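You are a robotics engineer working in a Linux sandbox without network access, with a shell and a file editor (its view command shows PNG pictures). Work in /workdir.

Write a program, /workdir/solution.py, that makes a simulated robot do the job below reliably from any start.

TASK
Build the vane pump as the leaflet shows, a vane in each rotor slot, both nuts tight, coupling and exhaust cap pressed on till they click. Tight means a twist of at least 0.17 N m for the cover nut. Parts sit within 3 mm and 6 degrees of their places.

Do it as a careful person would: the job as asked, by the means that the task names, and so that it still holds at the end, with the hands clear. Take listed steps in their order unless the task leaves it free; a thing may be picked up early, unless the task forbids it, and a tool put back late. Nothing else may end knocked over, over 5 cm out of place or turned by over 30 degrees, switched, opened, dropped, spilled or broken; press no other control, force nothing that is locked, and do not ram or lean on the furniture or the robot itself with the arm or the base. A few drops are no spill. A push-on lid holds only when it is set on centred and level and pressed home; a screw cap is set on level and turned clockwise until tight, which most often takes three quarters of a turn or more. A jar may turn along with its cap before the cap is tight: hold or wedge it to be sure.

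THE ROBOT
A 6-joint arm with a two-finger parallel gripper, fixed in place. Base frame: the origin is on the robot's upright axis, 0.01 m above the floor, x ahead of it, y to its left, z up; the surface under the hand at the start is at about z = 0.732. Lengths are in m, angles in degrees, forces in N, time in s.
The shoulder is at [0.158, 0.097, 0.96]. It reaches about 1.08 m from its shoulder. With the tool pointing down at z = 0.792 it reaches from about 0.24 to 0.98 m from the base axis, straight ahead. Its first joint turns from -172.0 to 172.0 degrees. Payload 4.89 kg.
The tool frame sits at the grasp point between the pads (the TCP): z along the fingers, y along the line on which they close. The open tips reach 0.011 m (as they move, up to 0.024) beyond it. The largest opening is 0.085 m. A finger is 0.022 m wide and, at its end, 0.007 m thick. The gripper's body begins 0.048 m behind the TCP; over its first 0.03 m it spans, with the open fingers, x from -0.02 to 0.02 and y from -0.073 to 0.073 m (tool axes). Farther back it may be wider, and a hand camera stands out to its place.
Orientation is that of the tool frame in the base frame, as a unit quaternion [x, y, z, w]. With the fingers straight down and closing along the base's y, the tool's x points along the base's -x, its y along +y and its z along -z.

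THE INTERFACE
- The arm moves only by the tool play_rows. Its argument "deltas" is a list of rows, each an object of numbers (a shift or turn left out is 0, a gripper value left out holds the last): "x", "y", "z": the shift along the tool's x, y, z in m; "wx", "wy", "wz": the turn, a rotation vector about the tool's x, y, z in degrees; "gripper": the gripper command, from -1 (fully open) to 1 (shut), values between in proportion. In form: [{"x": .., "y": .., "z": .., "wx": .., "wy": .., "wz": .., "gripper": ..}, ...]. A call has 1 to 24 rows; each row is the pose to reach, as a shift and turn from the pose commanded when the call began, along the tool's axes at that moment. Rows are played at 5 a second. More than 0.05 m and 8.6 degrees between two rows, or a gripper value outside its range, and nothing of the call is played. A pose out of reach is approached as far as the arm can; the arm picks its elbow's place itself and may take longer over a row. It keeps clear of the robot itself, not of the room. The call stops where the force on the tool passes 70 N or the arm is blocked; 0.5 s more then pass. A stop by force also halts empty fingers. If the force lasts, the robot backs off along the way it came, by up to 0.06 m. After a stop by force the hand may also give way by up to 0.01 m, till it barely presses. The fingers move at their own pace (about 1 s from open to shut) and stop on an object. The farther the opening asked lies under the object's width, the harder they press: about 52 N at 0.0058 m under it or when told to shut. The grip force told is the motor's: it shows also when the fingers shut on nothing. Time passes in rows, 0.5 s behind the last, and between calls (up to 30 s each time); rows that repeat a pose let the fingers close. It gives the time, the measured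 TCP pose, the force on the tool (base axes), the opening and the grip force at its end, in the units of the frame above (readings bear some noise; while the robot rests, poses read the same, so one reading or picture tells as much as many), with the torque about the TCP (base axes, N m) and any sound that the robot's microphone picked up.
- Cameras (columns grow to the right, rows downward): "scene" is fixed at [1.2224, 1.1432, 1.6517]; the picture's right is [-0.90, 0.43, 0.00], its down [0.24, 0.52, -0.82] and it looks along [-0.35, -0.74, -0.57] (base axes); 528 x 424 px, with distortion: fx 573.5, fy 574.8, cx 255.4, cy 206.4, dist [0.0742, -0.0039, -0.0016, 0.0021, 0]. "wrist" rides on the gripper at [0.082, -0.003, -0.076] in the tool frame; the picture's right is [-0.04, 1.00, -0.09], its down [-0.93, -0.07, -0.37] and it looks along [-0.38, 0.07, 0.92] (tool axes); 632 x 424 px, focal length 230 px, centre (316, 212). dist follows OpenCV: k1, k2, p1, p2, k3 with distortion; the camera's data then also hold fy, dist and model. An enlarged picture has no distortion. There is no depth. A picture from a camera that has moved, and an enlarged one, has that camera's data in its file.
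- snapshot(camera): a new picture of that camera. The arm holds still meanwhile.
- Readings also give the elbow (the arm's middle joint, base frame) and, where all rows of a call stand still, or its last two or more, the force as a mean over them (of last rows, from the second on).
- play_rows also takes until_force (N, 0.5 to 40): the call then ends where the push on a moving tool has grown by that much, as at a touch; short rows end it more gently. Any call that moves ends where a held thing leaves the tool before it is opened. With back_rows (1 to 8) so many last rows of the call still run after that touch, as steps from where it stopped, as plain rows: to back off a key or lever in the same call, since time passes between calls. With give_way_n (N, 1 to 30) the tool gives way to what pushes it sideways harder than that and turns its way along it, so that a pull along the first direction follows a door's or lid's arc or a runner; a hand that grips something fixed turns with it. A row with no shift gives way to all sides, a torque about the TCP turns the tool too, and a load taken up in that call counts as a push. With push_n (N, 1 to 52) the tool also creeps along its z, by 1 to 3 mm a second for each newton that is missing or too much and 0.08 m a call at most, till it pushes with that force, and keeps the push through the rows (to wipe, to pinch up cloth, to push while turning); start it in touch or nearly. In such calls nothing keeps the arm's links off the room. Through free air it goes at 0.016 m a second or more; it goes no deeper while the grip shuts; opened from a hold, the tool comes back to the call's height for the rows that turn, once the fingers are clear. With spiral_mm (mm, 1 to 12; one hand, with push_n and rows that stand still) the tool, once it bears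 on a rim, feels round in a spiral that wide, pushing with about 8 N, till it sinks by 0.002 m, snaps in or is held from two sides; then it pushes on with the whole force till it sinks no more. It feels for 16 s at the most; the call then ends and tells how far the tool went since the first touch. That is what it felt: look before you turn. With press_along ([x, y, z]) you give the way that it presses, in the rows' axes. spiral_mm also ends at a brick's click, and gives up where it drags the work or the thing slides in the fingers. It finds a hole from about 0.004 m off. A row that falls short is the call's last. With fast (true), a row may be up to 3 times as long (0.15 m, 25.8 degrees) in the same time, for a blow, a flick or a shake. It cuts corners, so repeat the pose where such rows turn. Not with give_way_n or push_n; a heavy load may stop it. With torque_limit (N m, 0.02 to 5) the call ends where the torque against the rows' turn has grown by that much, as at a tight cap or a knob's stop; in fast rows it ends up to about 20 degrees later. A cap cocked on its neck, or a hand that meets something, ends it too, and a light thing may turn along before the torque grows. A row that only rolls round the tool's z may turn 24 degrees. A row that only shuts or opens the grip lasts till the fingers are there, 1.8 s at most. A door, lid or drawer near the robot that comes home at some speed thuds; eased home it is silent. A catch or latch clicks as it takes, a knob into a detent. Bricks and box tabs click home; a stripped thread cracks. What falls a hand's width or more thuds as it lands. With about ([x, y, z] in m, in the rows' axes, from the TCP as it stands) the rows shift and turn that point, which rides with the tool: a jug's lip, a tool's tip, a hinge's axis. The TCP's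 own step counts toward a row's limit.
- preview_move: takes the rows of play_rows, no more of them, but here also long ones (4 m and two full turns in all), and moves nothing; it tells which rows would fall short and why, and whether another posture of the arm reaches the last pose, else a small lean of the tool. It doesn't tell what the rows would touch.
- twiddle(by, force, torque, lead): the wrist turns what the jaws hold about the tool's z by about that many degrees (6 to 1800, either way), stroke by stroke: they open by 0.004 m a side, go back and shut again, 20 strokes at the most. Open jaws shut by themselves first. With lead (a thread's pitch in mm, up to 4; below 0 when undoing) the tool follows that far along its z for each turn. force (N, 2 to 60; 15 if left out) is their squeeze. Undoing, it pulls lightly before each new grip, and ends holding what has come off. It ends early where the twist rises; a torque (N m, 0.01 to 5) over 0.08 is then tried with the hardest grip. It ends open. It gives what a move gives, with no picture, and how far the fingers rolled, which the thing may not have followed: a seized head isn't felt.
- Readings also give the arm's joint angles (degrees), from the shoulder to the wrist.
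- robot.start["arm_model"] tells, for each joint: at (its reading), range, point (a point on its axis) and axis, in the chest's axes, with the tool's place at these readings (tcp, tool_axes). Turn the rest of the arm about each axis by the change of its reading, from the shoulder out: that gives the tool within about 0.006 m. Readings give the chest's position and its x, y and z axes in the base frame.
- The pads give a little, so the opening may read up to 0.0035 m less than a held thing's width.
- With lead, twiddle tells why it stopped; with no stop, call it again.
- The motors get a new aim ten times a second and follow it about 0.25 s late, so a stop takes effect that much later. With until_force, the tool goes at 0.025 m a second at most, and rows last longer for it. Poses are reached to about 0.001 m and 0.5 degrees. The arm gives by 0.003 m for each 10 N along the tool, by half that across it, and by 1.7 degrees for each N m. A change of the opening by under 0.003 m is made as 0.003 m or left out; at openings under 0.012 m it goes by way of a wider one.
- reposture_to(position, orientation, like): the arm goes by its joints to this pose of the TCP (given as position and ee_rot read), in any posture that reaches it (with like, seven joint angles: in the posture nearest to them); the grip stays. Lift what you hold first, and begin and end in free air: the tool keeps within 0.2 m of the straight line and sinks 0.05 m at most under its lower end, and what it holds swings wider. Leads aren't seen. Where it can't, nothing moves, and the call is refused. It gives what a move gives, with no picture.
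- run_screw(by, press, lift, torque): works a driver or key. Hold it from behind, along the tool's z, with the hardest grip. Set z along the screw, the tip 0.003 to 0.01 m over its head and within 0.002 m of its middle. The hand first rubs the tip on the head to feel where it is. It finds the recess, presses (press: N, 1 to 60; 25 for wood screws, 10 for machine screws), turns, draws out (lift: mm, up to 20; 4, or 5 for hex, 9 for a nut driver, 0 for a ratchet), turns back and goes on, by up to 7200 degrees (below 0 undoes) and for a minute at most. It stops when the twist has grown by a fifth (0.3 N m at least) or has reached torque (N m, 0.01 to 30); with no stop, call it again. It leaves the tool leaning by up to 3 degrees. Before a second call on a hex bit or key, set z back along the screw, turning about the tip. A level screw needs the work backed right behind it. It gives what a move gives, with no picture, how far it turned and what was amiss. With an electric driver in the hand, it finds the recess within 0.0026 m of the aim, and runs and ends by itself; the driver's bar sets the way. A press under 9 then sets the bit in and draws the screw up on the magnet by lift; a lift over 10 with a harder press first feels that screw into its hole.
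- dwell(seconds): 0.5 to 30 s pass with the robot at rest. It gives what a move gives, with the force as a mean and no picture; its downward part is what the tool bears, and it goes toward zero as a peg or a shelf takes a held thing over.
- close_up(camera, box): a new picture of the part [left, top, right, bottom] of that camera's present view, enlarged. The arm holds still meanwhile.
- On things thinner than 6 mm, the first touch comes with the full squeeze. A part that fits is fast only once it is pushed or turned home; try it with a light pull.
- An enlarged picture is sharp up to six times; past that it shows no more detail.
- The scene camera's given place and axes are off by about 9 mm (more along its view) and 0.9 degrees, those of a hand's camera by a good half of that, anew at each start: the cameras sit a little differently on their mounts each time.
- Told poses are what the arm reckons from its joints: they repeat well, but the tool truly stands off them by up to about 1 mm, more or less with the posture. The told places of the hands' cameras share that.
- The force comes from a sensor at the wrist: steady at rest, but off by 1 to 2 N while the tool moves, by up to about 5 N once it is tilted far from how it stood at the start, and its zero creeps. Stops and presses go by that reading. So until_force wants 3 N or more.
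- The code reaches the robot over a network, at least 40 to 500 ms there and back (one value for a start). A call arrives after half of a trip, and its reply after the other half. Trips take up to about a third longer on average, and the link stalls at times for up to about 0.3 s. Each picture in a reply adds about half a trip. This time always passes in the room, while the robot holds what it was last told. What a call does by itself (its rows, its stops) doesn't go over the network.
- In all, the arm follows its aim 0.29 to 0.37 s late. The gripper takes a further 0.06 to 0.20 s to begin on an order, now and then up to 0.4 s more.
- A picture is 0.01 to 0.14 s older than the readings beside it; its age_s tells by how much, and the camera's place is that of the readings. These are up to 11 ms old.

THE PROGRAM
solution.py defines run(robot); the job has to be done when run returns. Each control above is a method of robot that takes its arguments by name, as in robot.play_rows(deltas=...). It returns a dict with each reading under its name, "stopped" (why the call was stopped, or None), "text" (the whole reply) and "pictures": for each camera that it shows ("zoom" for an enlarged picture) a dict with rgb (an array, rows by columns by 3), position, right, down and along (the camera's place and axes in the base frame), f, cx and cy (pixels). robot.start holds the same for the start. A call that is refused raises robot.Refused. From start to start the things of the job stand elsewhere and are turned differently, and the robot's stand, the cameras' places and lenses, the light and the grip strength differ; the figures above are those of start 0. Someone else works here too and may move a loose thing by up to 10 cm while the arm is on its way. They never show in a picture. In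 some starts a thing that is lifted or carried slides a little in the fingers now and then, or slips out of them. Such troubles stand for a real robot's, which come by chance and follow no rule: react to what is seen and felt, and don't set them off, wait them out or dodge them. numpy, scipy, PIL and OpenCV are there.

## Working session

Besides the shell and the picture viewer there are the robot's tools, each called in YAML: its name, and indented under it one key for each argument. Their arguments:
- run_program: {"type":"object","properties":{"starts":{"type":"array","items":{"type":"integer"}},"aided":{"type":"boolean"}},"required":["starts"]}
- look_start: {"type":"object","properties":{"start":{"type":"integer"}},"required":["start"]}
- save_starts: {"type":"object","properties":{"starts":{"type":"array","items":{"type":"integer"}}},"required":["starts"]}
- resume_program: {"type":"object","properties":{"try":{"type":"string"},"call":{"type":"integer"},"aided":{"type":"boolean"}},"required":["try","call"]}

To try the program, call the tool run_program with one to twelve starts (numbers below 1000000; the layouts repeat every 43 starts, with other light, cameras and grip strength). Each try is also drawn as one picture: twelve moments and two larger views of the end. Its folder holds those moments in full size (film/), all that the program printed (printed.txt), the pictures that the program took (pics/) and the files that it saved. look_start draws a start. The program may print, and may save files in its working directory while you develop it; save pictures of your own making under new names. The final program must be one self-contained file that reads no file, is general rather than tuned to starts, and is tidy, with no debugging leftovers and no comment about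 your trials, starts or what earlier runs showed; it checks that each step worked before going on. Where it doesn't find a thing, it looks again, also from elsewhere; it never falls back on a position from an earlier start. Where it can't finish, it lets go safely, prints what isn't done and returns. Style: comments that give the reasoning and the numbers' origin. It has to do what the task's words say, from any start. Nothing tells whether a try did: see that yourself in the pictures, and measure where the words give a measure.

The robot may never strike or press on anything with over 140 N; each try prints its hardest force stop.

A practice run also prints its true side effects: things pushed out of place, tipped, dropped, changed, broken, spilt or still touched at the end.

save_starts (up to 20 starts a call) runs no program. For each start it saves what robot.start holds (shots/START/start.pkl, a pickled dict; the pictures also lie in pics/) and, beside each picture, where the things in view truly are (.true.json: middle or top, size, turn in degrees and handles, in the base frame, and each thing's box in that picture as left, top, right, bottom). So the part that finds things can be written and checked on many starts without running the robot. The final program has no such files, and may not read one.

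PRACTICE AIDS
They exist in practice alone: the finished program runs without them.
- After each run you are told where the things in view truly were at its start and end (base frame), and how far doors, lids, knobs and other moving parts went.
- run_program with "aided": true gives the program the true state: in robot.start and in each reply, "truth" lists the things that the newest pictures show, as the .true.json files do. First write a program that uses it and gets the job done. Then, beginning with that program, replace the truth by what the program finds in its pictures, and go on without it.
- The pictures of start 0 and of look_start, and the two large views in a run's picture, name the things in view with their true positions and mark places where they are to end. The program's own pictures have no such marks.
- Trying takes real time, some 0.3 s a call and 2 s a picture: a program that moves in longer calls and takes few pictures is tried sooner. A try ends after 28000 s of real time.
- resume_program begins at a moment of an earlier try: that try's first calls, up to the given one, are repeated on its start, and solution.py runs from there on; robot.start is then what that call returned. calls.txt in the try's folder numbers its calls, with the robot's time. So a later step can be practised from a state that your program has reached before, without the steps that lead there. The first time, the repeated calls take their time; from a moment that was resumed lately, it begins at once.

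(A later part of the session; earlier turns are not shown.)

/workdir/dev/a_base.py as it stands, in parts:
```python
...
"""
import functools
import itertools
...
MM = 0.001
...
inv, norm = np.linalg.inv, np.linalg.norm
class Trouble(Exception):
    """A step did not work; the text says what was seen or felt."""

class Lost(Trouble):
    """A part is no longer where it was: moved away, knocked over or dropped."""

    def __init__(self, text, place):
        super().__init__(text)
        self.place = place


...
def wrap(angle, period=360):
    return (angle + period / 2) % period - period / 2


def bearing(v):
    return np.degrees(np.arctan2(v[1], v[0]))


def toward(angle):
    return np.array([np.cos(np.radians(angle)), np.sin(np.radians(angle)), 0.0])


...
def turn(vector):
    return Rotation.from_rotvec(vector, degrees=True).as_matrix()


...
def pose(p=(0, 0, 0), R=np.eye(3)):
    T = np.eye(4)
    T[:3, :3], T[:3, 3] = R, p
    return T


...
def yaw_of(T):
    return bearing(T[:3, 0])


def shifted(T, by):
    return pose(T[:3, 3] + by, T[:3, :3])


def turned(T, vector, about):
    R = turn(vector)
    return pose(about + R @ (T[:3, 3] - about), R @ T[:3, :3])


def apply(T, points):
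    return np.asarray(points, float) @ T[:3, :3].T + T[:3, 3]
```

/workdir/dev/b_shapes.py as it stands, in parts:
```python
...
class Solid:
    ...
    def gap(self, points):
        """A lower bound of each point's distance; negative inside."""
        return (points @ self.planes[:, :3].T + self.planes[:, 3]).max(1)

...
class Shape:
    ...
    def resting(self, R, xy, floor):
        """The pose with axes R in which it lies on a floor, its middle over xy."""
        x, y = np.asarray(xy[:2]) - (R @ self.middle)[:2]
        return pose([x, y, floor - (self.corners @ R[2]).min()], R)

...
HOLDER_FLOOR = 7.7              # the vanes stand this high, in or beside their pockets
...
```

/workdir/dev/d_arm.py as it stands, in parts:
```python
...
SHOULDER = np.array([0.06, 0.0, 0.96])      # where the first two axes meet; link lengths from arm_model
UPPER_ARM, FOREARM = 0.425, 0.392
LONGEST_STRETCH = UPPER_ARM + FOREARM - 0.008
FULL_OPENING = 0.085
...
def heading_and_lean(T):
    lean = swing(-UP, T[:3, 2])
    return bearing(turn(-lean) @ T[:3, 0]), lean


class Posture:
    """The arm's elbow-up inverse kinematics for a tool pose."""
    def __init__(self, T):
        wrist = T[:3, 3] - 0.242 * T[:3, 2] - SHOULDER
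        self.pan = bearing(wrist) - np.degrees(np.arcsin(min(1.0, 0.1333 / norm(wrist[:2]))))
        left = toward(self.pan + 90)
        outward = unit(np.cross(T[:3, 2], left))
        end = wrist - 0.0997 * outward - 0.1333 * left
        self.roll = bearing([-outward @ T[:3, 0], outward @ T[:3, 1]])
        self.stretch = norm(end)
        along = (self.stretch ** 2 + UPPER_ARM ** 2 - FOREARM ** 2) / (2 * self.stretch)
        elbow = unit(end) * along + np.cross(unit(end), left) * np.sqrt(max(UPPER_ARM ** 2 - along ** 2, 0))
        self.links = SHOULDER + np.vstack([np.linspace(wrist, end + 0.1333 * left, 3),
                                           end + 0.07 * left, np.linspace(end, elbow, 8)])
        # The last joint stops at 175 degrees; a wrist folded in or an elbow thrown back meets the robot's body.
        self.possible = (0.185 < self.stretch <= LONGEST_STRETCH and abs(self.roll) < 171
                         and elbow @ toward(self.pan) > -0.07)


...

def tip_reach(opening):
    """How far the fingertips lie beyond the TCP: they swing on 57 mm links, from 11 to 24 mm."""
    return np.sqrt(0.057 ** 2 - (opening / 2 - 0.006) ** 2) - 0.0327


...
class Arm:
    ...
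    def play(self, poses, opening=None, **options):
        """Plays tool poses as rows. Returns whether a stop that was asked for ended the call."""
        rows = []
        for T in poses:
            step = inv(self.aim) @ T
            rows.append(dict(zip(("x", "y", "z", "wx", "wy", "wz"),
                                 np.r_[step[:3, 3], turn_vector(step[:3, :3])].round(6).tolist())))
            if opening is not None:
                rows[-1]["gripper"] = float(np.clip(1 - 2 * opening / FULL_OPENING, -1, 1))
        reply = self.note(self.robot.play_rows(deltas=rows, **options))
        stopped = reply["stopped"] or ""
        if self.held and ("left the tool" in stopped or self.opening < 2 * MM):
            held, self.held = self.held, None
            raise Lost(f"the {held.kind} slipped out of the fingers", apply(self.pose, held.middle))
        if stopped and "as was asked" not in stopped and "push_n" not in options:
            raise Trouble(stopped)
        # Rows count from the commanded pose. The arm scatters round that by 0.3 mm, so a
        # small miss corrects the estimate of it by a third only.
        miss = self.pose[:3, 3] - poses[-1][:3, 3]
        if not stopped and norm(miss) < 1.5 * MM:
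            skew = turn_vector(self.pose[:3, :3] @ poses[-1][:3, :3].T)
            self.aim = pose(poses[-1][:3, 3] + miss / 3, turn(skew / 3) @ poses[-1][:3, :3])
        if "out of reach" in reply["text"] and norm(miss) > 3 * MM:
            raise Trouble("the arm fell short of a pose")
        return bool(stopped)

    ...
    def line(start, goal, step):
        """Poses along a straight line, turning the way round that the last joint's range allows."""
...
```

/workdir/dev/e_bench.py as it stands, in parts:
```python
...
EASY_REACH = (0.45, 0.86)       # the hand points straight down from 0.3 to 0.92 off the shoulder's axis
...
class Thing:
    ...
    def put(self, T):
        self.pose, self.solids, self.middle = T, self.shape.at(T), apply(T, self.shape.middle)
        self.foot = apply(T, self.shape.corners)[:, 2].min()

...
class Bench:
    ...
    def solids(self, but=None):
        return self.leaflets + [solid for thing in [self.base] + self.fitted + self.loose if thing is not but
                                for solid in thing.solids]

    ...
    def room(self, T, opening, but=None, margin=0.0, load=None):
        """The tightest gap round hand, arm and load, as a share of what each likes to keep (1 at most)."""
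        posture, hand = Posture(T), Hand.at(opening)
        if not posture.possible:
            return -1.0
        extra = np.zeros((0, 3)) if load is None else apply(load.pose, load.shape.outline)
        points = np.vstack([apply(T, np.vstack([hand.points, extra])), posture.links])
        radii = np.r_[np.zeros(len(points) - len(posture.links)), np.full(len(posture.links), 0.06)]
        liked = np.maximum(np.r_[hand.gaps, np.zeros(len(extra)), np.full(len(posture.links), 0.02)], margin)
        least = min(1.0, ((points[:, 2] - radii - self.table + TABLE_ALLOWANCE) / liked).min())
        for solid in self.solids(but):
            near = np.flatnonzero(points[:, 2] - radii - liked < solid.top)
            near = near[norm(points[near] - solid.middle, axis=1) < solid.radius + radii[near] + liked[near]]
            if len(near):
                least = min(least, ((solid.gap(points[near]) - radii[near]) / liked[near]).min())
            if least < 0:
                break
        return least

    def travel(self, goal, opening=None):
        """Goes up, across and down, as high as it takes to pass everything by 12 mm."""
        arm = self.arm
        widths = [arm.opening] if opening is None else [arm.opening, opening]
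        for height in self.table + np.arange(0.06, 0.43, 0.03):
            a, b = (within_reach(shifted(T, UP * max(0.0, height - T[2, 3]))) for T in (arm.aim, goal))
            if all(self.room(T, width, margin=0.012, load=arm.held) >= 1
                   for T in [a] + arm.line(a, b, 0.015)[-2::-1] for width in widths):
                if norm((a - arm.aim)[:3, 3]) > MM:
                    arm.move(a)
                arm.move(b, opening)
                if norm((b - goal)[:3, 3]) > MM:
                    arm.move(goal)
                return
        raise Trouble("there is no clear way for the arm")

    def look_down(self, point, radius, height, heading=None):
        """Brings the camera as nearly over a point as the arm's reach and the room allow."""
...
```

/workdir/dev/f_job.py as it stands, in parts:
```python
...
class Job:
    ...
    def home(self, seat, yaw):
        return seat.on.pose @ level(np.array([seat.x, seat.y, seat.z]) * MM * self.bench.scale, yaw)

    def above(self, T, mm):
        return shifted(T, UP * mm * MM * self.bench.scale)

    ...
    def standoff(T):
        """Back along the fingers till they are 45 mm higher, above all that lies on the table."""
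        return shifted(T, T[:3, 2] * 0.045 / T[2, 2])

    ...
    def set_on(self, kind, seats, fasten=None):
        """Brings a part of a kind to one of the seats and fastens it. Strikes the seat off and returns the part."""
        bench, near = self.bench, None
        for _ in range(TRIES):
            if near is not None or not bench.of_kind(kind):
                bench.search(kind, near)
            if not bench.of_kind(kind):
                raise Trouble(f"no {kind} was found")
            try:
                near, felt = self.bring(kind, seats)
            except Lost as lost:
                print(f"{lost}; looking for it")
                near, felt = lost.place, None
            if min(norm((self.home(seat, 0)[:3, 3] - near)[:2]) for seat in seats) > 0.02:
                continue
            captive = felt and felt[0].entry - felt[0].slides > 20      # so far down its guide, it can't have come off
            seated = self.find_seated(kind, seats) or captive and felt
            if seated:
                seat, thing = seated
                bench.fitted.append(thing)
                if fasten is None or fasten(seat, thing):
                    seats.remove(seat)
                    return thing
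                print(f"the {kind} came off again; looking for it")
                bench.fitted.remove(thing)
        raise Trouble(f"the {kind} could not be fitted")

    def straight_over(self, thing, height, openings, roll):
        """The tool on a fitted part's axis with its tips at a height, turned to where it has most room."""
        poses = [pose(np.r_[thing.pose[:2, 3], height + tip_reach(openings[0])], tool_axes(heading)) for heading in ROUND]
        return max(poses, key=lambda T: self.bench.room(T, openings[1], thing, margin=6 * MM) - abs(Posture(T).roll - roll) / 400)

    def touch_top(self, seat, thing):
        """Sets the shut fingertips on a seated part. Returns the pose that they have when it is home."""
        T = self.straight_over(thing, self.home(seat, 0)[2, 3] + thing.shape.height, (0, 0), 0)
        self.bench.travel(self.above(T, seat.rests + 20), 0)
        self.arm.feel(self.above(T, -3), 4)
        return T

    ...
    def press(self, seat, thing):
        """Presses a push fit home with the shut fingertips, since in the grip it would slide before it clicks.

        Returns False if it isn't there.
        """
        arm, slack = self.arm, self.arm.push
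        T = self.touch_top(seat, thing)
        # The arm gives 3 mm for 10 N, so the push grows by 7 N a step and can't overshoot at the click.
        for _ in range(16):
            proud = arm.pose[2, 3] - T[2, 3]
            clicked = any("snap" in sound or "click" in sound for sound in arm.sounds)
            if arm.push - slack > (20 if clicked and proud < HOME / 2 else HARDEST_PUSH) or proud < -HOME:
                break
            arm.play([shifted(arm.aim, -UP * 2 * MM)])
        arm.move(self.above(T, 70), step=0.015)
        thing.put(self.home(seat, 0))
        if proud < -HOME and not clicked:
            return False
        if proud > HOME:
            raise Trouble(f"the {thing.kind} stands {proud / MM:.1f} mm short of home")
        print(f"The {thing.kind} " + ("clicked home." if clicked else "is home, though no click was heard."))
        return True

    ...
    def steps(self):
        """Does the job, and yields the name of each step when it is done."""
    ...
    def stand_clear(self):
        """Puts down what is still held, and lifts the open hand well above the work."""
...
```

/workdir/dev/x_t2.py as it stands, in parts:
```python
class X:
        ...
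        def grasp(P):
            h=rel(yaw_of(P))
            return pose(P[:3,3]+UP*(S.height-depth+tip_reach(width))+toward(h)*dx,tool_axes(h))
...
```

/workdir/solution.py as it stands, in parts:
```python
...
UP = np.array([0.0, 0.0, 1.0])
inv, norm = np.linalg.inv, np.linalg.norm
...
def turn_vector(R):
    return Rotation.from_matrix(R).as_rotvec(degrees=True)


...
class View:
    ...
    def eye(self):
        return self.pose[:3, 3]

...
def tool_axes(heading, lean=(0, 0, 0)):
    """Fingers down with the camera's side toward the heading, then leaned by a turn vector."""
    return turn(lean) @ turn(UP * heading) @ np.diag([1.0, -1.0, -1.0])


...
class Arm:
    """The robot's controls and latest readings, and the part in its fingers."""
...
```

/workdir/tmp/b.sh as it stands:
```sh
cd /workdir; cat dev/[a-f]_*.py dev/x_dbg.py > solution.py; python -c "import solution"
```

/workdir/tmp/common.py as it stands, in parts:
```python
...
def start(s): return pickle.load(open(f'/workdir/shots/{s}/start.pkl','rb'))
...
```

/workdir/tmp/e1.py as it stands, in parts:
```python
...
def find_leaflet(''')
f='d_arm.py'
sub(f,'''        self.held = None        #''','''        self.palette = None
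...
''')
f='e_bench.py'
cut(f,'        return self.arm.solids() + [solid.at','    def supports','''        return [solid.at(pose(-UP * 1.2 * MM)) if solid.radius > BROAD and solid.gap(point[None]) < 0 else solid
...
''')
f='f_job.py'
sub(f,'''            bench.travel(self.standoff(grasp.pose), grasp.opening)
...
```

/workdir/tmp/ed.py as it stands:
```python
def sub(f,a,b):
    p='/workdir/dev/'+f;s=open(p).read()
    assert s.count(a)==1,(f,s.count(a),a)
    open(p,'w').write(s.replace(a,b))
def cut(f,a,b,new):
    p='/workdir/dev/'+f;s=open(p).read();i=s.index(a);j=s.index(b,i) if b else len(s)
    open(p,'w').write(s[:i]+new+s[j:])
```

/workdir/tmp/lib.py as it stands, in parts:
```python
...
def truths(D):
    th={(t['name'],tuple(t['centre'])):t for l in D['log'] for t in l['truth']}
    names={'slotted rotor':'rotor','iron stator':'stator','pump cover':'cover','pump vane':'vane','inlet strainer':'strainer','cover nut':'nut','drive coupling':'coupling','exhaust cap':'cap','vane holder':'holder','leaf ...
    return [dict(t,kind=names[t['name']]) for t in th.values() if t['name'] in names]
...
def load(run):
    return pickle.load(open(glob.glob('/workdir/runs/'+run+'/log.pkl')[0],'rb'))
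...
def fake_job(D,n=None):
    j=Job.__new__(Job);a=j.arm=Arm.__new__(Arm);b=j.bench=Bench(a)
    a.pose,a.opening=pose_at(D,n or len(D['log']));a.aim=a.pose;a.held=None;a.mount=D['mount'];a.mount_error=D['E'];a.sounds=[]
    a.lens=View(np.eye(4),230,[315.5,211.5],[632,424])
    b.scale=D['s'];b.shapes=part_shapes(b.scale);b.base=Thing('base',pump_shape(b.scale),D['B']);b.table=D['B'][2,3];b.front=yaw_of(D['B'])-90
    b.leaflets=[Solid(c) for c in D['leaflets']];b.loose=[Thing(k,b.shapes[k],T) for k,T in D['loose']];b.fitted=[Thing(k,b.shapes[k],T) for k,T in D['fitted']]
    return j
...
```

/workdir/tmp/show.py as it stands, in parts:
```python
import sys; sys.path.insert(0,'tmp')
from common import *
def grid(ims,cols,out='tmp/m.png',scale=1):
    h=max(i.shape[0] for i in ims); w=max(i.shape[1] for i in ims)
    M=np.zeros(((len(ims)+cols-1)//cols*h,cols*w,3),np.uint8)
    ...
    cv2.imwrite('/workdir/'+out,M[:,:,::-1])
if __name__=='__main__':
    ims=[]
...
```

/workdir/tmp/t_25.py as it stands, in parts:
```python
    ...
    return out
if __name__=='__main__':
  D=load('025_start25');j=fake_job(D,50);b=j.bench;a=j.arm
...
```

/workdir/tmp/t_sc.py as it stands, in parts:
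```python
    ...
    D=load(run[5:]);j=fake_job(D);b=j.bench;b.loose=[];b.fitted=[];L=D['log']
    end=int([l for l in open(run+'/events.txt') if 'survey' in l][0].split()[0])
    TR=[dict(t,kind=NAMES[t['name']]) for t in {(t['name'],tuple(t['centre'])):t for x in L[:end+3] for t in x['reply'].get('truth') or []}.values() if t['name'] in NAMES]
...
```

```bash
cd /workdir && cat > tmp/t_pr.py <<'E'
from lib import *
import re
for run in ('026_start25','026_start20'):
    O=pickle.load(open(f'runs/{run}/probe.pkl','rb'))
    print(O[11][3][:900])
    for az,z,G,txt in O:
        m=re.findall(r'row (\d+)',txt)
        if not m: print(az,z,txt[:50]);continue
        k=int(m[0])-1;p=Posture(G[k]);e=p.links[-1]-SHOULDER
        print(az,z,'r %.3f st %.3f elbow %.3f'%(0.5-0.015*k,p.stretch,e@toward(p.pan)),'body' in txt,end=' | ' if z<1.1 else '\n')
E
python tmp/t_pr.py
```

```text
would fall short: row 20, 21 (row 20: the arm would meet the robot's body; short by 0.009 m and 0.0 degrees; no clear posture reaches the last pose from here; it does with the tool turned by [-11.0, 11.0, 0.0] degrees about the base axes)
-45 0.77 r 0.260 st 0.134 elbow 0.003 True | -45 0.85 r 0.215 st 0.149 elbow -0.271 True | -45 0.95 every row is in reach
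-45 1.05 every row is in reach
-45 1.15 every row is in reach
-20 0.77 r 0.260 st 0.134 elbow 0.003 True | -20 0.85 r 0.215 st 0.149 elbow -0.271 True | -20 0.95 every row is in reach
-20 1.05 every row is in reach
-20 1.15 every row is in reach
0 0.77 r 0.260 st 0.134 elbow 0.003 True | 0 0.85 r 0.215 st 0.149 elbow -0.271 True | 0 0.95 every row is in reach
0 1.05 every row is in reach
0 1.15 every row is in reach
20 0.77 r 0.260 st 0.134 elbow 0.003 True | 20 0.85 r 0.215 st 0.149 elbow -0.271 True | 20 0.95 every row is in reach
20 1.05 every row is in reach
20 1.15 every row is in reach
45 0.77 r 0.260 st 0.134 elbow 0.003 True | 45 0.85 r 0.215 st 0.149 elbow -0.271 True | 45 0.95 every row is in reach
45 1.05 every row is in reach
45 1.15 every row is in reach
would fall short: row 20, 21 (row 20: the arm would meet the robot's body; short by 0.01 m and 0.0 degrees; no clear posture reaches the last pose from here; it does with the tool turned by [-11.0, 11.0, 0.0] degrees about the base axes)
-45 0.77 r 0.260 st 0.134 elbow 0.003 True | -45 0.85 r 0.215 st 0.149 elbow -0.271 True | -45 0.95 every row is in reach
-45 1.05 every row is in reach
-45 1.15 every row is in reach
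-20 0.77 r 0.260 st 0.134 elbow 0.003 True | -20 0.85 r 0.215 st 0.149 elbow -0.271 True | -20 0.95 every row is in reach
-20 1.05 every row is in reach
-20 1.15 every row is in reach
0 0.77 r 0.260 st 0.134 elbow 0.003 True | 0 0.85 r 0.215 st 0.149 elbow -0.271 True | 0 0.95 every row is in reach
0 1.05 every row is in reach
0 1.15 every row is in reach
20 0.77 r 0.260 st 0.134 elbow 0.003 True | 20 0.85 r 0.215 st 0.149 elbow -0.271 True | 20 0.95 every row is in reach
20 1.05 every row is in reach
20 1.15 every row is in reach
45 0.77 r 0.260 st 0.134 elbow 0.003 True | 45 0.85 r 0.215 st 0.149 elbow -0.271 True | 45 0.95 every row is in reach
45 1.05 every row is in reach
45 1.15 every row is in reach
```

```bash
cd /workdir && cat > tmp/t_body.py <<'E'
from lib import *
import re
for f in sorted(glob.glob('runs/*/log.pkl')):
    try: D=pickle.load(open(f,'rb'))
    except Exception as e: continue
    L=D['log'] if isinstance(D,dict) else D;c=0
    for i,l in enumerate(L):
        r=l.get('reply',l)
        if "body" in str(r.get('text','')) and 'position' in r:
            T=pose(r["position"], Rotation.from_quat(r["ee_rot"]).as_matrix());p=Posture(T);h,le=heading_and_lean(T)
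            c+=1
            if c<3: print(f[5:17],i,T[:3,3],'lean',le,'st %.3f roll %.0f pan %.0f elbow %.3f'%(p.stretch,p.roll,p.pan,(p.links[-1]-SHOULDER)@toward(p.pan)),r.get('joint angles') or re.findall('joint angles.*',r['text']))
E
python tmp/t_body.py; grep -l "body" runs/*/printed.txt; grep -h -m2 "body" runs/00[56]_start20/printed.txt | cut -c1-700
```

```text
021_start12/ 240 [ 0.46 -0.09  0.78] lean [  7.32 -41.68   0.  ] st 0.149 roll -59 pan -56 elbow 0.254 [-55.8, 36.6, 0.0, 159.6, 216.6, 52.2, -59.4]
021_start12/ 241 [ 0.46 -0.09  0.78] lean [  7.31 -41.58   0.  ] st 0.149 roll -59 pan -56 elbow 0.254 [-55.7, 36.6, 0.0, 159.6, 216.6, 52.2, -59.4]
runs/007_start20/printed.txt
runs/008_start20/printed.txt
```

```bash
cd /workdir && grep -h -B12 -A3 -m1 "body" runs/007_start20/printed.txt | cut -c1-500; echo ----; grep -h -m3 "body" runs/008_start20/printed.txt | cut -c1-900; python - <<'E'
import pickle,glob,re
for i in range(40):
    s=pickle.load(open(f'/workdir/shots/{i}/start.pkl','rb'));print(i,[round(x) for x in s['arm_model']['at']],end='; ')
E
```

```text
dict_keys(['stopped', 'text', 'time', 'position', 'ee_rot', 'contact_force', 'moment', 'grip_width', 'grip_force', 'joint angles', 'elbow', 'chest position', 'chest axes', 'taken', 'pictures', 'arm_model'])
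time: 29.4
position: [0.3661, 0.281, 1.1463]
ee_rot: [-0.025, 0.966, 0.004, 0.259]
contact_force: [0.9, 0.5, -1.2]
moment: [-0.05, -0.01, 0.0]
grip_width: 0.0853
grip_force: 0.1
joint angles: [32.3, -24.5, 0.0, 119.7, 121.9, 104.4, 25.9]
elbow: [-0.0921, -0.088, 1.3469]
out of reach, approached as far as the arm can: row 1 (row 1: the arm would meet the robot's body; short by 0.038 m and 3.0 degrees)
joints allow a turn about the tool's z of: [150.0, -200.0]
chest position: [0.0001, -0.0, 0.96]
chest axes: [[1.0, 0.0, 0.0], [0.0, 1.0, 0.0], [0.0, 0.0, 1.0]]
----
[0.   0.03 0.  ] would fall short: row 1 (row 1: the arm would meet the robot's body; short by 0.03 m and 0.0 degrees; no clear posture reaches the last pose from here
[0.   0.   0.03] would fall short: row 1 (row 1: the arm would meet the robot's body; short by 0.028 m and 0.0 degrees; no clear posture reaches the last pose from her
[-0.03 -0.   -0.  ] would fall short: row 1 (row 1: the arm would meet the robot's body; short by 0.03 m and 0.0 degrees; no clear posture reaches the last pose from here
0 [-45, 3, 0, 102, 106, 90, -45]; 1 [36, -11, 0, 116, 106, 90, 36]; 2 [2, 2, 0, 104, 106, 90, 2]; 3 [-4, 1, 0, 106, 107, 90, -4]; 4 [15, 5, 0, 95, 100, 90, 15]; 5 [37, 5, 0, 103, 108, 90, 37]; 6 [16, 3, 0, 98, 101, 90, 16]; 7 [-19, 0, 0, 102, 102, 90, -19]; 8 [21, 12, 0, 90, 103, 90, 21]; 9 [-48, 0, 0, 98, 98, 90, -48]; 10 [19, 9, 0, 86, 95, 90, 18]; 11 [-48, 6, 0, 85, 90, 90, -48]; 12 [7, 10, 0, 85, 95, 90, 7]; 13 [-4, -8, 0, 104, 96, 90, -4]; 14 [-47, 8, 0, 99, 108, 90, -47]; 15 [30, 8, 0, 84, 93, 90, 30]; 16 [-39, 12, 0, 87, 99, 90, -39]; 17 [-58, -6, 0, 107, 101, 90, -58]; 18 [17, -16, 0, 116, 100, 90, 17]; 19 [-4, -1, 0, 100, 99, 90, -4]; 20 [17, -4, 0, 102, 98, 90, 17]; 21 [-50, 4, 0, 90, 95, 90, -50]; 22 [-40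, 11, 0, 90, 101, 90, -40]; 23 [-54, 13, 0, 87, 100, 90, -54]; 24 [38, 5, 0, 86, 91, 90, 38]; 25 [19, 8, 0, 94, 102, 90, 19]; 26 [19, 10, 0, 86, 96, 90, 19]; 27 [-15, -9, 0, 101, 92, 90, -14]; 28 [-81, -3, 0, 97, 94, 90, -81]; 29 [3, -1, 0, 96, 96, 90, 3]; 30 [17, -1, 0, 100, 99, 90, 17]; 31 [-58, -17, 0, 112, 95, 90, -58]; 32 [-12, -1, 0, 99, 99, 90, -12]; 33 [-45, 3, 0, 93, 96, 90, -45]; 34 [-49, -1, 0, 105, 105, 90, -48]; 35 [-11, 0, 0, 104, 104, 90, -11]; 36 [15, -13, 0, 118, 105, 90, 15]; 37 [-14, 4, 0, 88, 91, 90, -14]; 38 [4, -1, 0, 106, 105, 90, 4]; 39 [-65, 2, 0, 104, 106, 90, -65]; 
```

```bash
cd /workdir && cat dev/[a-f]_*.py > solution.py && cat >> solution.py <<'E'

def run(robot):
    import pickle
    arm=Arm(robot);out=[]
    def pv(az,z,goals):
        rows=[]
        for T in goals:
            s=inv(arm.aim)@T;rows.append(dict(zip(("x","y","z","wx","wy","wz"),np.r_[s[:3,3],turn_vector(s[:3,:3])].round(6).tolist())))
        out.append((az,z,goals,robot.preview_move(deltas=rows)['text']))
    T0=pose([0.3661,0.281,1.1463],Rotation.from_quat([-0.025,0.966,0.004,0.259]).as_matrix())
    for k in range(3):
        for s in (1,-1): pv((k,s),0,[T0@pose(np.eye(3)[k]*s*d) for d in np.arange(-0.06,0.1,0.02)])
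    for az in range(-90,106,15):
        for z,lean in ((0.95,0),(1.15,0),(1.15,30)):
            pv(az,(z,lean),[pose(SHOULDER*[1,1,0]+(r+lean*0.004)*toward(az)+z*UP,tool_axes(az+180,-lean*toward(az+90))) for r in np.arange(0.5,0.23,-0.015)])
    pickle.dump(out,open('probe.pkl','wb'))
E
python -c "import solution" && echo ok
```

```text
ok
```

run_program:
  starts: [20]
  aided: true

```text
start 20: the program ran to its end; ended at 8 s after 48 calls; force stops 0; side effects: none; picture: runs/027_start20/film.png
truly, at the start (base frame, m): slotted rotor middle [0.214, 0.667, 0.747], turned 142.0 degrees; iron stator middle [0.353, 0.366, 0.747], turned 108.0 degrees; pump cover middle [0.361, 0.948, 0.741], turned -177.0 degrees; pump vane middle [0.359, 0.822, 0.755], turned 179.0 degrees; pump vane middle [0.395, 0.825, 0.755], turned 164.0 degrees; pump vane middle [0.418, 0.815, 0.755], turned 174.0 degrees; pump vane middle [0.435, 0.808, 0.755], turned -178.0 degrees; inlet strainer middle [0.477, 0.234, 0.744], turned 46.0 degrees; cover nut middle [0.214, 0.596, 0.743], turned -148.0 degrees; cover nut middle [0.445, 0.451, 0.743], turned 131.0 degrees; drive coupling middle [0.289, 0.716, 0.745], turned 114.0 degrees; exhaust cap middle [0.314, 0.191, 0.743], turned -70.0 degrees; leaflet middle [0.656, 0.343, 0.856], turned 92.0 degrees
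truly, at the end (base frame, m): slotted rotor middle [0.214, 0.667, 0.747], turned 142.0 degrees; iron stator middle [0.353, 0.366, 0.747], turned 108.0 degrees; pump cover middle [0.361, 0.948, 0.741], turned -177.0 degrees; pump vane middle [0.359, 0.822, 0.755], turned 179.0 degrees; pump vane middle [0.395, 0.825, 0.755], turned 164.0 degrees; pump vane middle [0.418, 0.815, 0.755], turned 174.0 degrees; pump vane middle [0.435, 0.808, 0.755], turned -178.0 degrees; inlet strainer middle [0.477, 0.234, 0.744], turned 46.0 degrees; cover nut middle [0.214, 0.596, 0.743], turned -148.0 degrees; cover nut middle [0.445, 0.451, 0.743], turned 131.0 degrees; drive coupling middle [0.289, 0.716, 0.745], turned 114.0 degrees; exhaust cap middle [0.314, 0.191, 0.743], turned -70.0 degrees; leaflet middle [0.656, 0.343, 0.856], turned 92.0 degrees
```

```bash
cd /workdir && cat > tmp/t_pr.py <<'E'
from lib import *
import re
O=pickle.load(open(f'runs/027_start20/probe.pkl','rb'))
for az,z,G,txt in O:
    m=re.findall(r'row (\d+)',txt)
    if not m: print(az,z,'ok',end='; ');continue
    k=int(m[0])-1;p=Posture(G[k]);e=p.links[-1]-SHOULDER
    print('\n',az,z,'k %d st %.3f pan %.0f elbow %.3f'%(k,p.stretch,p.pan,e@toward(p.pan)),txt[:120])
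E
python tmp/t_pr.py; grep -h -m12 "would\|reach" runs/008_start20/printed.txt | cut -c1-130
```

```text
 (0, 1) 0 k 4 st 0.398 pan 34 elbow -0.186 would fall short: row 5, 6, 7, 8 (row 5: the arm would meet the robot's body; short by 0.02 m and 0.0 degrees; no clear 

 (0, -1) 0 k 0 st 0.372 pan 38 elbow -0.206 would fall short: row 1, 2, 3, 4 (row 1: the arm would meet the robot's body; short by 0.029 m and 6.0 degrees; another 

 (1, 1) 0 k 4 st 0.422 pan 36 elbow -0.157 would fall short: row 5, 6, 7, 8 (row 5: the arm would meet the robot's body; short by 0.021 m and 0.0 degrees; another 

 (1, -1) 0 k 2 st 0.422 pan 36 elbow -0.157 would fall short: row 3, 4, 5, 6, 7, 8 (row 3: the arm would meet the robot's body; short by 0.017 m and 0.0 degrees; an

 (2, 1) 0 k 0 st 0.450 pan 36 elbow -0.195 would fall short: row 1, 2, 3, 4 (row 1: the arm would meet the robot's body; short by 0.021 m and 4.0 degrees; another 

 (2, -1) 0 k 4 st 0.424 pan 33 elbow -0.183 would fall short: row 5, 6, 7, 8 (row 5: the arm would meet the robot's body; short by 0.02 m and 0.0 degrees; no clear 

 -90 (0.95, 0) k 6 st 0.370 pan -109 elbow -0.055 would fall short: row 7, 8, 9, 10, 11, 12, 13, 14, 15, 16, 17, 18, 19 (row 7: the arm would meet the robot's body; short

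 -90 (1.15, 0) k 5 st 0.528 pan -108 elbow -0.088 would fall short: row 6, 7, 8, 9, 10, 11, 12, 13, 14, 15, 16, 17, 18, 19 (row 6: the arm would meet the robot's body; sh

 -90 (1.15, 30) k 6 st 0.462 pan -109 elbow -0.088 would fall short: row 7, 8, 9, 10, 11, 12, 13, 14, 15, 16, 17, 18, 19 (row 7: the arm would meet the robot's body; short
-75 (0.95, 0) ok; -75 (1.15, 0) ok; -75 (1.15, 30) ok; -60 (0.95, 0) ok; -60 (1.15, 0) ok; -60 (1.15, 30) ok; -45 (0.95, 0) ok; -45 (1.15, 0) ok; -45 (1.15, 30) ok; -30 (0.95, 0) ok; -30 (1.15, 0) ok; -30 (1.15, 30) ok; -15 (0.95, 0) ok; -15 (1.15, 0) ok; -15 (1.15, 30) ok; 0 (0.95, 0) ok; 0 (1.15, 0) ok; 0 (1.15, 30) ok; 15 (0.95, 0) ok; 15 (1.15, 0) ok; 15 (1.15, 30) ok; 30 (0.95, 0) ok; 30 (1.15, 0) ok; 30 (1.15, 30) ok; 45 (0.95, 0) ok; 45 (1.15, 0) ok; 45 (1.15, 30) ok; 
 60 (0.95, 0) k 12 st 0.301 pan 35 elbow -0.167 would fall short: row 13, 14, 15, 16, 17, 18, 19 (row 13: the arm would meet the robot's body; short by 0.013 m and 0.0 

 60 (1.15, 0) k 9 st 0.494 pan 39 elbow -0.150 would fall short: row 10, 11, 12, 13, 14, 15, 16, 17, 18, 19 (row 10: the arm would meet the robot's body; short by 0.01

 60 (1.15, 30) k 10 st 0.424 pan 38 elbow -0.155 would fall short: row 11, 12, 13, 14, 15, 16, 17, 18, 19 (row 11: the arm would meet the robot's body; short by 0.013 m 

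 75 (0.95, 0) k 10 st 0.322 pan 53 elbow -0.128 would fall short: row 11, 12, 13, 14, 15, 16, 17, 18, 19 (row 11: the arm would meet the robot's body; short by 0.008 m 

 75 (1.15, 0) k 7 st 0.511 pan 55 elbow -0.119 would fall short: row 8, 9, 10, 11, 12, 13, 14, 15, 16, 17, 18, 19 (row 8: the arm would meet the robot's body; short by

 75 (1.15, 30) k 8 st 0.442 pan 54 elbow -0.121 would fall short: row 9, 10, 11, 12, 13, 14, 15, 16, 17, 18, 19 (row 9: the arm would meet the robot's body; short by 0.

 90 (0.95, 0) k 10 st 0.322 pan 68 elbow -0.128 would fall short: row 11, 12, 13, 14, 15, 16, 17, 18, 19 (row 11: the arm would meet the robot's body; short by 0.006 m 

 90 (1.15, 0) k 7 st 0.511 pan 70 elbow -0.119 would fall short: row 8, 9, 10, 11, 12, 13, 14, 15, 16, 17, 18, 19 (row 8: the arm would meet the robot's body; short by

 90 (1.15, 30) k 8 st 0.442 pan 69 elbow -0.121 would fall short: row 9, 10, 11, 12, 13, 14, 15, 16, 17, 18, 19 (row 9: the arm would meet the robot's body; short by 0.

 105 (0.95, 0) k 8 st 0.346 pan 84 elbow -0.090 would fall short: row 9, 10, 11, 12, 13, 14, 15, 16, 17, 18, 19 (row 9: the arm would meet the robot's body; short by 0.

 105 (1.15, 0) k 0 st 0.577 pan 90 elbow -0.010 would fall short: row 1, 2, 3, 4, 5, 6, 7, 8, 9, 10, 11, 12, 13, 14, 15, 16, 17, 18, 19 (row 1: the arm would meet the r

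 105 (1.15, 30) k 0 st 0.528 pan 90 elbow 0.009 would fall short: row 1, 2, 3, 4, 5, 6, 7, 8, 9, 10, 11, 12, 13, 14, 15, 16, 17, 18, 19 (row 1: the arm would meet the r
[0.03 0.   0.  ] every row is in reach
[0.   0.03 0.  ] would fall short: row 1 (row 1: the arm would meet the robot's body; short by 0.03 m and 0.0 degrees; no clear po
[0.   0.   0.03] would fall short: row 1 (row 1: the arm would meet the robot's body; short by 0.028 m and 0.0 degrees; no clear p
[-0.03 -0.   -0.  ] would fall short: row 1 (row 1: the arm would meet the robot's body; short by 0.03 m and 0.0 degrees; no clear
[-0.   -0.03 -0.  ] every row is in reach
[-0.   -0.   -0.03] every row is in reach
0.3 0.76 [ 0.17 13.62 10.62] every row is in reach
0.3 0.85 [ 0.21 13.62 10.62] every row is in reach
0.3 0.95 [ 0.29 13.62 10.62] every row is in reach
0.3 1.05 [ 0.37 13.62 10.62] every row is in reach
0.3 1.15 [ 0.46 13.62 10.62] every row is in reach
0.35 0.76 [ 0.23 17.61 14.61] every row is in reach
```

```bash
cd /workdir && python - <<'E'
import sys;sys.path.insert(0,'tmp')
from ed import *
cut('d_arm.py',"        self.links = SHOULDER","def tip_reach",'''        corner = end + 0.1333 * left
        # The links' middle lines; their housings stand out a little past each joint.
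        self.links = SHOULDER + np.vstack([wrist - 0.025 * T[:3, 2], np.linspace(wrist, corner - 0.025 * outward, 6),
                                           np.linspace(corner, end - 0.025 * left, 7), np.linspace(end, elbow, 16)])
        # Limits told by preview_move: the folded wrist meets the robot's body at a stretch of 0.15 to 0.17, and so does
        # an elbow thrown back while the arm is turned far to one side. The last joint stops at 175 degrees.
        farthest_back = np.interp(self.pan, (-108, -98, 25, 35, 70, 88), (0, 0.2, 0.2, 0.11, 0.09, 0))
        self.too_near = self.stretch < 0.18 or -elbow @ toward(self.pan) > farthest_back
        self.too_far = self.stretch > LONGEST_STRETCH
        self.possible = not (self.too_near or self.too_far) and abs(self.roll) < 171


def within_reach(T):
    """The pose, moved toward the robot or away from it as far as it takes."""
    outward = 0.005 * toward(bearing(T[:3, 3] - SHOULDER))
    for _ in range(100):
        posture = Posture(T)
        if not (posture.too_near or posture.too_far):
            break
        T = shifted(T, -outward if posture.too_far else outward)
    return T


''')
sub('d_arm.py',"UPPER_ARM, FOREARM = 0.425, 0.392\n","UPPER_ARM, FOREARM, LINK_RADIUS = 0.425, 0.392, 0.044\n")
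sub('e_bench.py',"np.full(len(posture.links), 0.06)]","np.full(len(posture.links), LINK_RADIUS)]")
sub('e_bench.py',"np.full(len(posture.links), 0.02)], margin)","np.full(len(posture.links), 0.03)], margin)")
sub('f_job.py',"""            arm.play([shifted(arm.aim, -UP * 2 * MM)])
""","""            with contextlib.suppress(Trouble):      # the jolt of the click may trip the arm's own stop
                arm.play([shifted(arm.aim, -UP * 2 * MM)])
""")
sub('f_job.py',"""        # The arm gives 3 mm for 10 N, so the push grows by 7 N a step and can't overshoot at the click.
        for _ in range(16):""","""        # The arm gives, so the push grows by only about 4 N a step.
        for _ in range(30):""")
sub('a_base.py',"import functools","import contextlib\nimport functools")
E
cat > tmp/ksim.py <<'E'
# kinematic dry run of the whole job on logged layouts, with randomly moved parts:  ksim.py N runs...
from lib import *
import lib,io,contextlib
from t_25 import why
NAMES={'slotted rotor':'rotor','iron stator':'stator','pump cover':'cover','pump vane':'vane','inlet strainer':'strainer','cover nut':'nut','drive coupling':'coupling','exhaust cap':'cap','vane holder':'holder'}
import os
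def layout(run):
    f='tmp/lay_'+run.split('start')[1]+'.pkl'
    if not os.path.exists(f):
        D=load(run);end=int([l for l in open('runs/'+run+'/events.txt') if 'survey' in l][0].split()[0])
        TR=[dict(t,kind=NAMES[t['name']]) for t in {(t['name'],tuple(np.round(t['centre'],2))):t for x in D['log'][:end] for t in x['reply'].get('truth') or []}.values() if t['name'] in NAMES]
        U=[]
        for t in TR:
            if not any(u['kind']==t['kind'] and norm(np.subtract(u['centre'],t['centre']))<0.004 for u in U): U.append(t)
        D=dict(D,TR=U,log=[dict(reply={k:v for k,v in l['reply'].items() if k in('position','ee_rot','grip_width')}) for l in D['log'][:end]]);pickle.dump(D,open(f,'wb'))
    return pickle.load(open(f,'rb'))
def dry(D,rng=None,verbose=False):
    j=fake_job(D);b=j.bench;a=j.arm;b.fitted=[];notes=[]
    hold=[t for t in b.loose if t.kind=='holder']
    b.loose=hold+[Thing(t['kind'],b.shapes[t['kind']],b.shapes[t['kind']].resting(turn(UP*(t['yaw']+90*(t['kind']=='vane'))),t['centre'],b.table+(t['kind']=='vane')*HOLDER_FLOOR*MM*b.scale)) for t in D['TR'] if t['kind']!='holder']
    if rng is not None:
        for t in b.loose:
            if t.kind in('holder','vane') or rng.random()<0.5: continue
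            for _ in range(30):
                T=turned(shifted(t.pose,toward(rng.uniform(0,360))*rng.uniform(0.03,0.1)),UP*rng.uniform(-30,30),t.middle);n=Thing(t.kind,t.shape,T);q=apply(inv(b.base.pose),n.middle)
                if min(s.gap(apply(T,t.shape.corners)).min() for s in b.solids(t))>0.02 and q[1]>-0.21 and 0.33<norm((n.middle-SHOULDER)[:2])<1.07: t.put(T);break
    g=apply(b.base.pose,[(x,y,3*MM) for x in np.arange(-.16,.4,.02) for y in np.arange(-.14,.08,.02)]);d=norm((g-SHOULDER)[:,:2],axis=1);b.spots=g[(d>EASY_REACH[0])&(d<EASY_REACH[1])]
    def move(T,opening=None,step=0.035,check=True,**k):
        for X in a.line(a.aim,T,0.015)[:-1]:
            if not Posture(X).possible and Posture(X).stretch>0.812 or Posture(X).too_near or abs(Posture(X).roll)>174: notes.append('UNREACH');break
            if check and b.room(X,a.opening,but=a.__dict__.get('but'))<0: notes.append('HIT');break
        a.aim=a.pose=T
        if opening is not None: a.opening=opening
        return False
    a.move=move;a.settle=lambda T:move(T);a.feel=lambda T,f:move(T,check=False)
    def grip(w): a.opening=w or j.grasp.width
    a.grip=grip;a.close_up=lambda P:None
    lib.triangulate=lambda v,s,st,*x:(1.0,st[0]);lib.fit=lambda v,s,T,*x,**k:(T,1.0)
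    j.measure_hold=lambda:None;j.seen_on=lambda k,T:Thing(k,b.shapes[k],T) if norm((T-last[0])[:2,3])<MM else None
    last=[0];ins=j.insert
    def insert(seats): r=ins(seats);last[0]=r[1].pose;return r
    j.insert=insert
    j.lower=lambda T,lo,en:move(j.above(T,max(lo,en-1.5,1)),check=False) or True;j.catch_thread=lambda T:move(j.above(T,5.5)) or True
    def tight(seat,nut):
        T=j.straight_over(nut,nut.pose[2,3]+8*MM,(0.0242,0.032),-50);a.but=nut;b.travel(shifted(T,UP*.03),0.032);move(shifted(T,-UP*5.5*MM));move(j.standoff(T));return press(seat,nut)
    def press(seat,t):
        a.but=t;T=j.touch_top(seat,t);move(j.above(T,50));t.put(j.home(seat,0));return True
    j.tighten=tight;j.press=press;pd=j.put_down;pk=j.pick
    def put_down():
        h=a.held;rel=j.release
        def release(): T=a.pose@h.pose;b.loose.append(Thing(h.kind,h.shape,shifted(T,UP*4*MM)));a.but=b.loose[-1];a.aim=a.pose=shifted(a.pose,UP*4*MM);rel()
        j.release=release;r=pd();j.release=rel;notes.append(f'pd:{h.kind}');return r
    j.put_down=put_down;b.scan=lambda *x:None;b.search=lambda k,near=None:near is not None and b.look_down(np.r_[near[:2],b.table],0.15,0.34)
    b.find_pump=b.survey=lambda:None;start={t.kind:t for t in b.loose};out=io.StringIO()
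    try:
        with contextlib.redirect_stdout(out):
            for s in j.steps():
                if notes and notes[-1].isupper(): notes.append('@'+s)
            j.stand_clear()
    except Trouble as e:
        notes.append('FAIL '+str(e))
        for k,t in start.items():
            if k in str(e): notes.append(f'r {norm((t.middle-SHOULDER)[:2]):.3f} {apply(inv(b.base.pose),t.middle)[:2]} relyaw {wrap(yaw_of(t.pose)-bearing(t.middle-SHOULDER),180):.0f}')
    return notes+out.getvalue().split('\n')[:1],j
if __name__=='__main__':
    for run in sys.argv[2:]:
        D=layout(run)
        for i in range(int(sys.argv[1])):
            n,_=dry(D,np.random.default_rng(i) if i else None)
            if i==0 or any(x and not x.startswith('pd') for x in n): print(run,i,*n,flush=True)
E
time python tmp/ksim.py 1 025_start25 025_start38 025_start1 025_start12 025_start14 025_start27 021_start18 021_start20 021_start23 021_start30 021_start4 021_start8 020_start0 020_start2 019_start11
```

```text
025_start25 0 pd:cover 
025_start38 0 pd:stator 
025_start1 0 
025_start12 0 pd:cover 
025_start14 0 pd:cover 
025_start27 0 pd:cover 
021_start18 0 UNREACH @vane 
021_start20 0 
021_start23 0 pd:stator pd:cover 
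021_start30 0 pd:stator pd:nut 
021_start4 0 pd:cover 
021_start8 0 pd:stator pd:cover 
020_start0 0 HIT HIT @cover 
020_start2 0 
019_start11 0 
real	3m34.788s
user	3m34.397s
sys	0m0.210s
```

```bash
cd /workdir && python - <<'E'
s=open('tmp/ksim.py').read()
s=s.replace("notes.append('UNREACH');break","notes.append(f'UNREACH({where()} st{Posture(X).stretch:.3f} roll{Posture(X).roll:.0f})');break")
s=s.replace("notes.append('HIT');break","notes.append(f'HIT({where()} {why(X,a.opening,a.__dict__.get(\"but\"))})');break")
s=s.replace("    def move(T,","    t_25.b=b\n    def where(): return '/'.join(f.name for f in traceback.extract_stack()[-5:-2])\n    def move(T,")
s=s.replace("import lib,io","import t_25,traceback,lib,io")
s=s.replace("notes[-1].isupper()","notes[-1][:3].isupper()")
open('tmp/ksim.py','w').write(s)
E
python tmp/ksim.py 1 021_start18 020_start0; (timeout 500 python tmp/ksim.py 6 025_start25 025_start38 025_start12 025_start14 025_start27 > tmp/k1.txt 2>&1 &) ; timeout 500 python tmp/ksim.py 6 021_start20 021_start23 021_start30 021_start4 021_start8 > tmp/k2.txt 2>&1; cut -c1-260 tmp/k1.txt tmp/k2.txt
```

```text
021_start18 0 UNREACH(insert/insert/release st0.814 roll-6) @vane 
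020_start0 0 HIT(pick/measure/travel []) HIT(set_on/bring/pick []) @cover 
025_start25 0 pd:cover 
025_start38 0 pd:stator 
025_start12 0 pd:cover 
025_start12 4 FAIL no cover was found r 1.067 [-0.36 -0.06] relyaw 19 the fingers have no room round the cover; looking for it
025_start14 0 pd:cover 
025_start27 0 pd:cover 
021_start20 0 
021_start23 0 pd:stator pd:cover 
021_start23 1 pd:stator pd:cover pd:strainer HIT(insert/insert/release []) @strainer 
021_start30 0 pd:stator pd:nut 
021_start4 0 pd:cover 
021_start8 0 pd:stator pd:cover 
021_start8 2 pd:stator pd:cover HIT(pick/measure/travel []) HIT(set_on/bring/pick []) @coupling 
```

```bash
cd /workdir && python - <<'E'
import sys;sys.path.insert(0,'tmp')
from ed import *
sub('d_arm.py',"UPPER_ARM + FOREARM - 0.008","UPPER_ARM + FOREARM - 0.005")
sub('a_base.py','''class Lost(Trouble):
    """A part is no longer where it was: moved away, knocked over or dropped."""
''','''class Lost(Trouble):
    """A trouble that calls for a fresh look round a place: a part was moved, knocked over, dropped or not reached."""
''')
sub('d_arm.py','''raise Trouble("the arm fell short of a pose")''','''raise Lost("the arm fell short of a pose", self.pose[:3, 3])''')
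sub('e_bench.py','''raise Trouble("there is no clear way for the arm")''','''raise Lost("there is no clear way for the arm", goal[:3, 3])''')
sub('f_job.py','''print(f"{lost}; looking for it")''','''print(f"{lost}; looking again")''')
E
sh tmp/b.sh && grep -c "raise Lost" solution.py
```

```text
7
```

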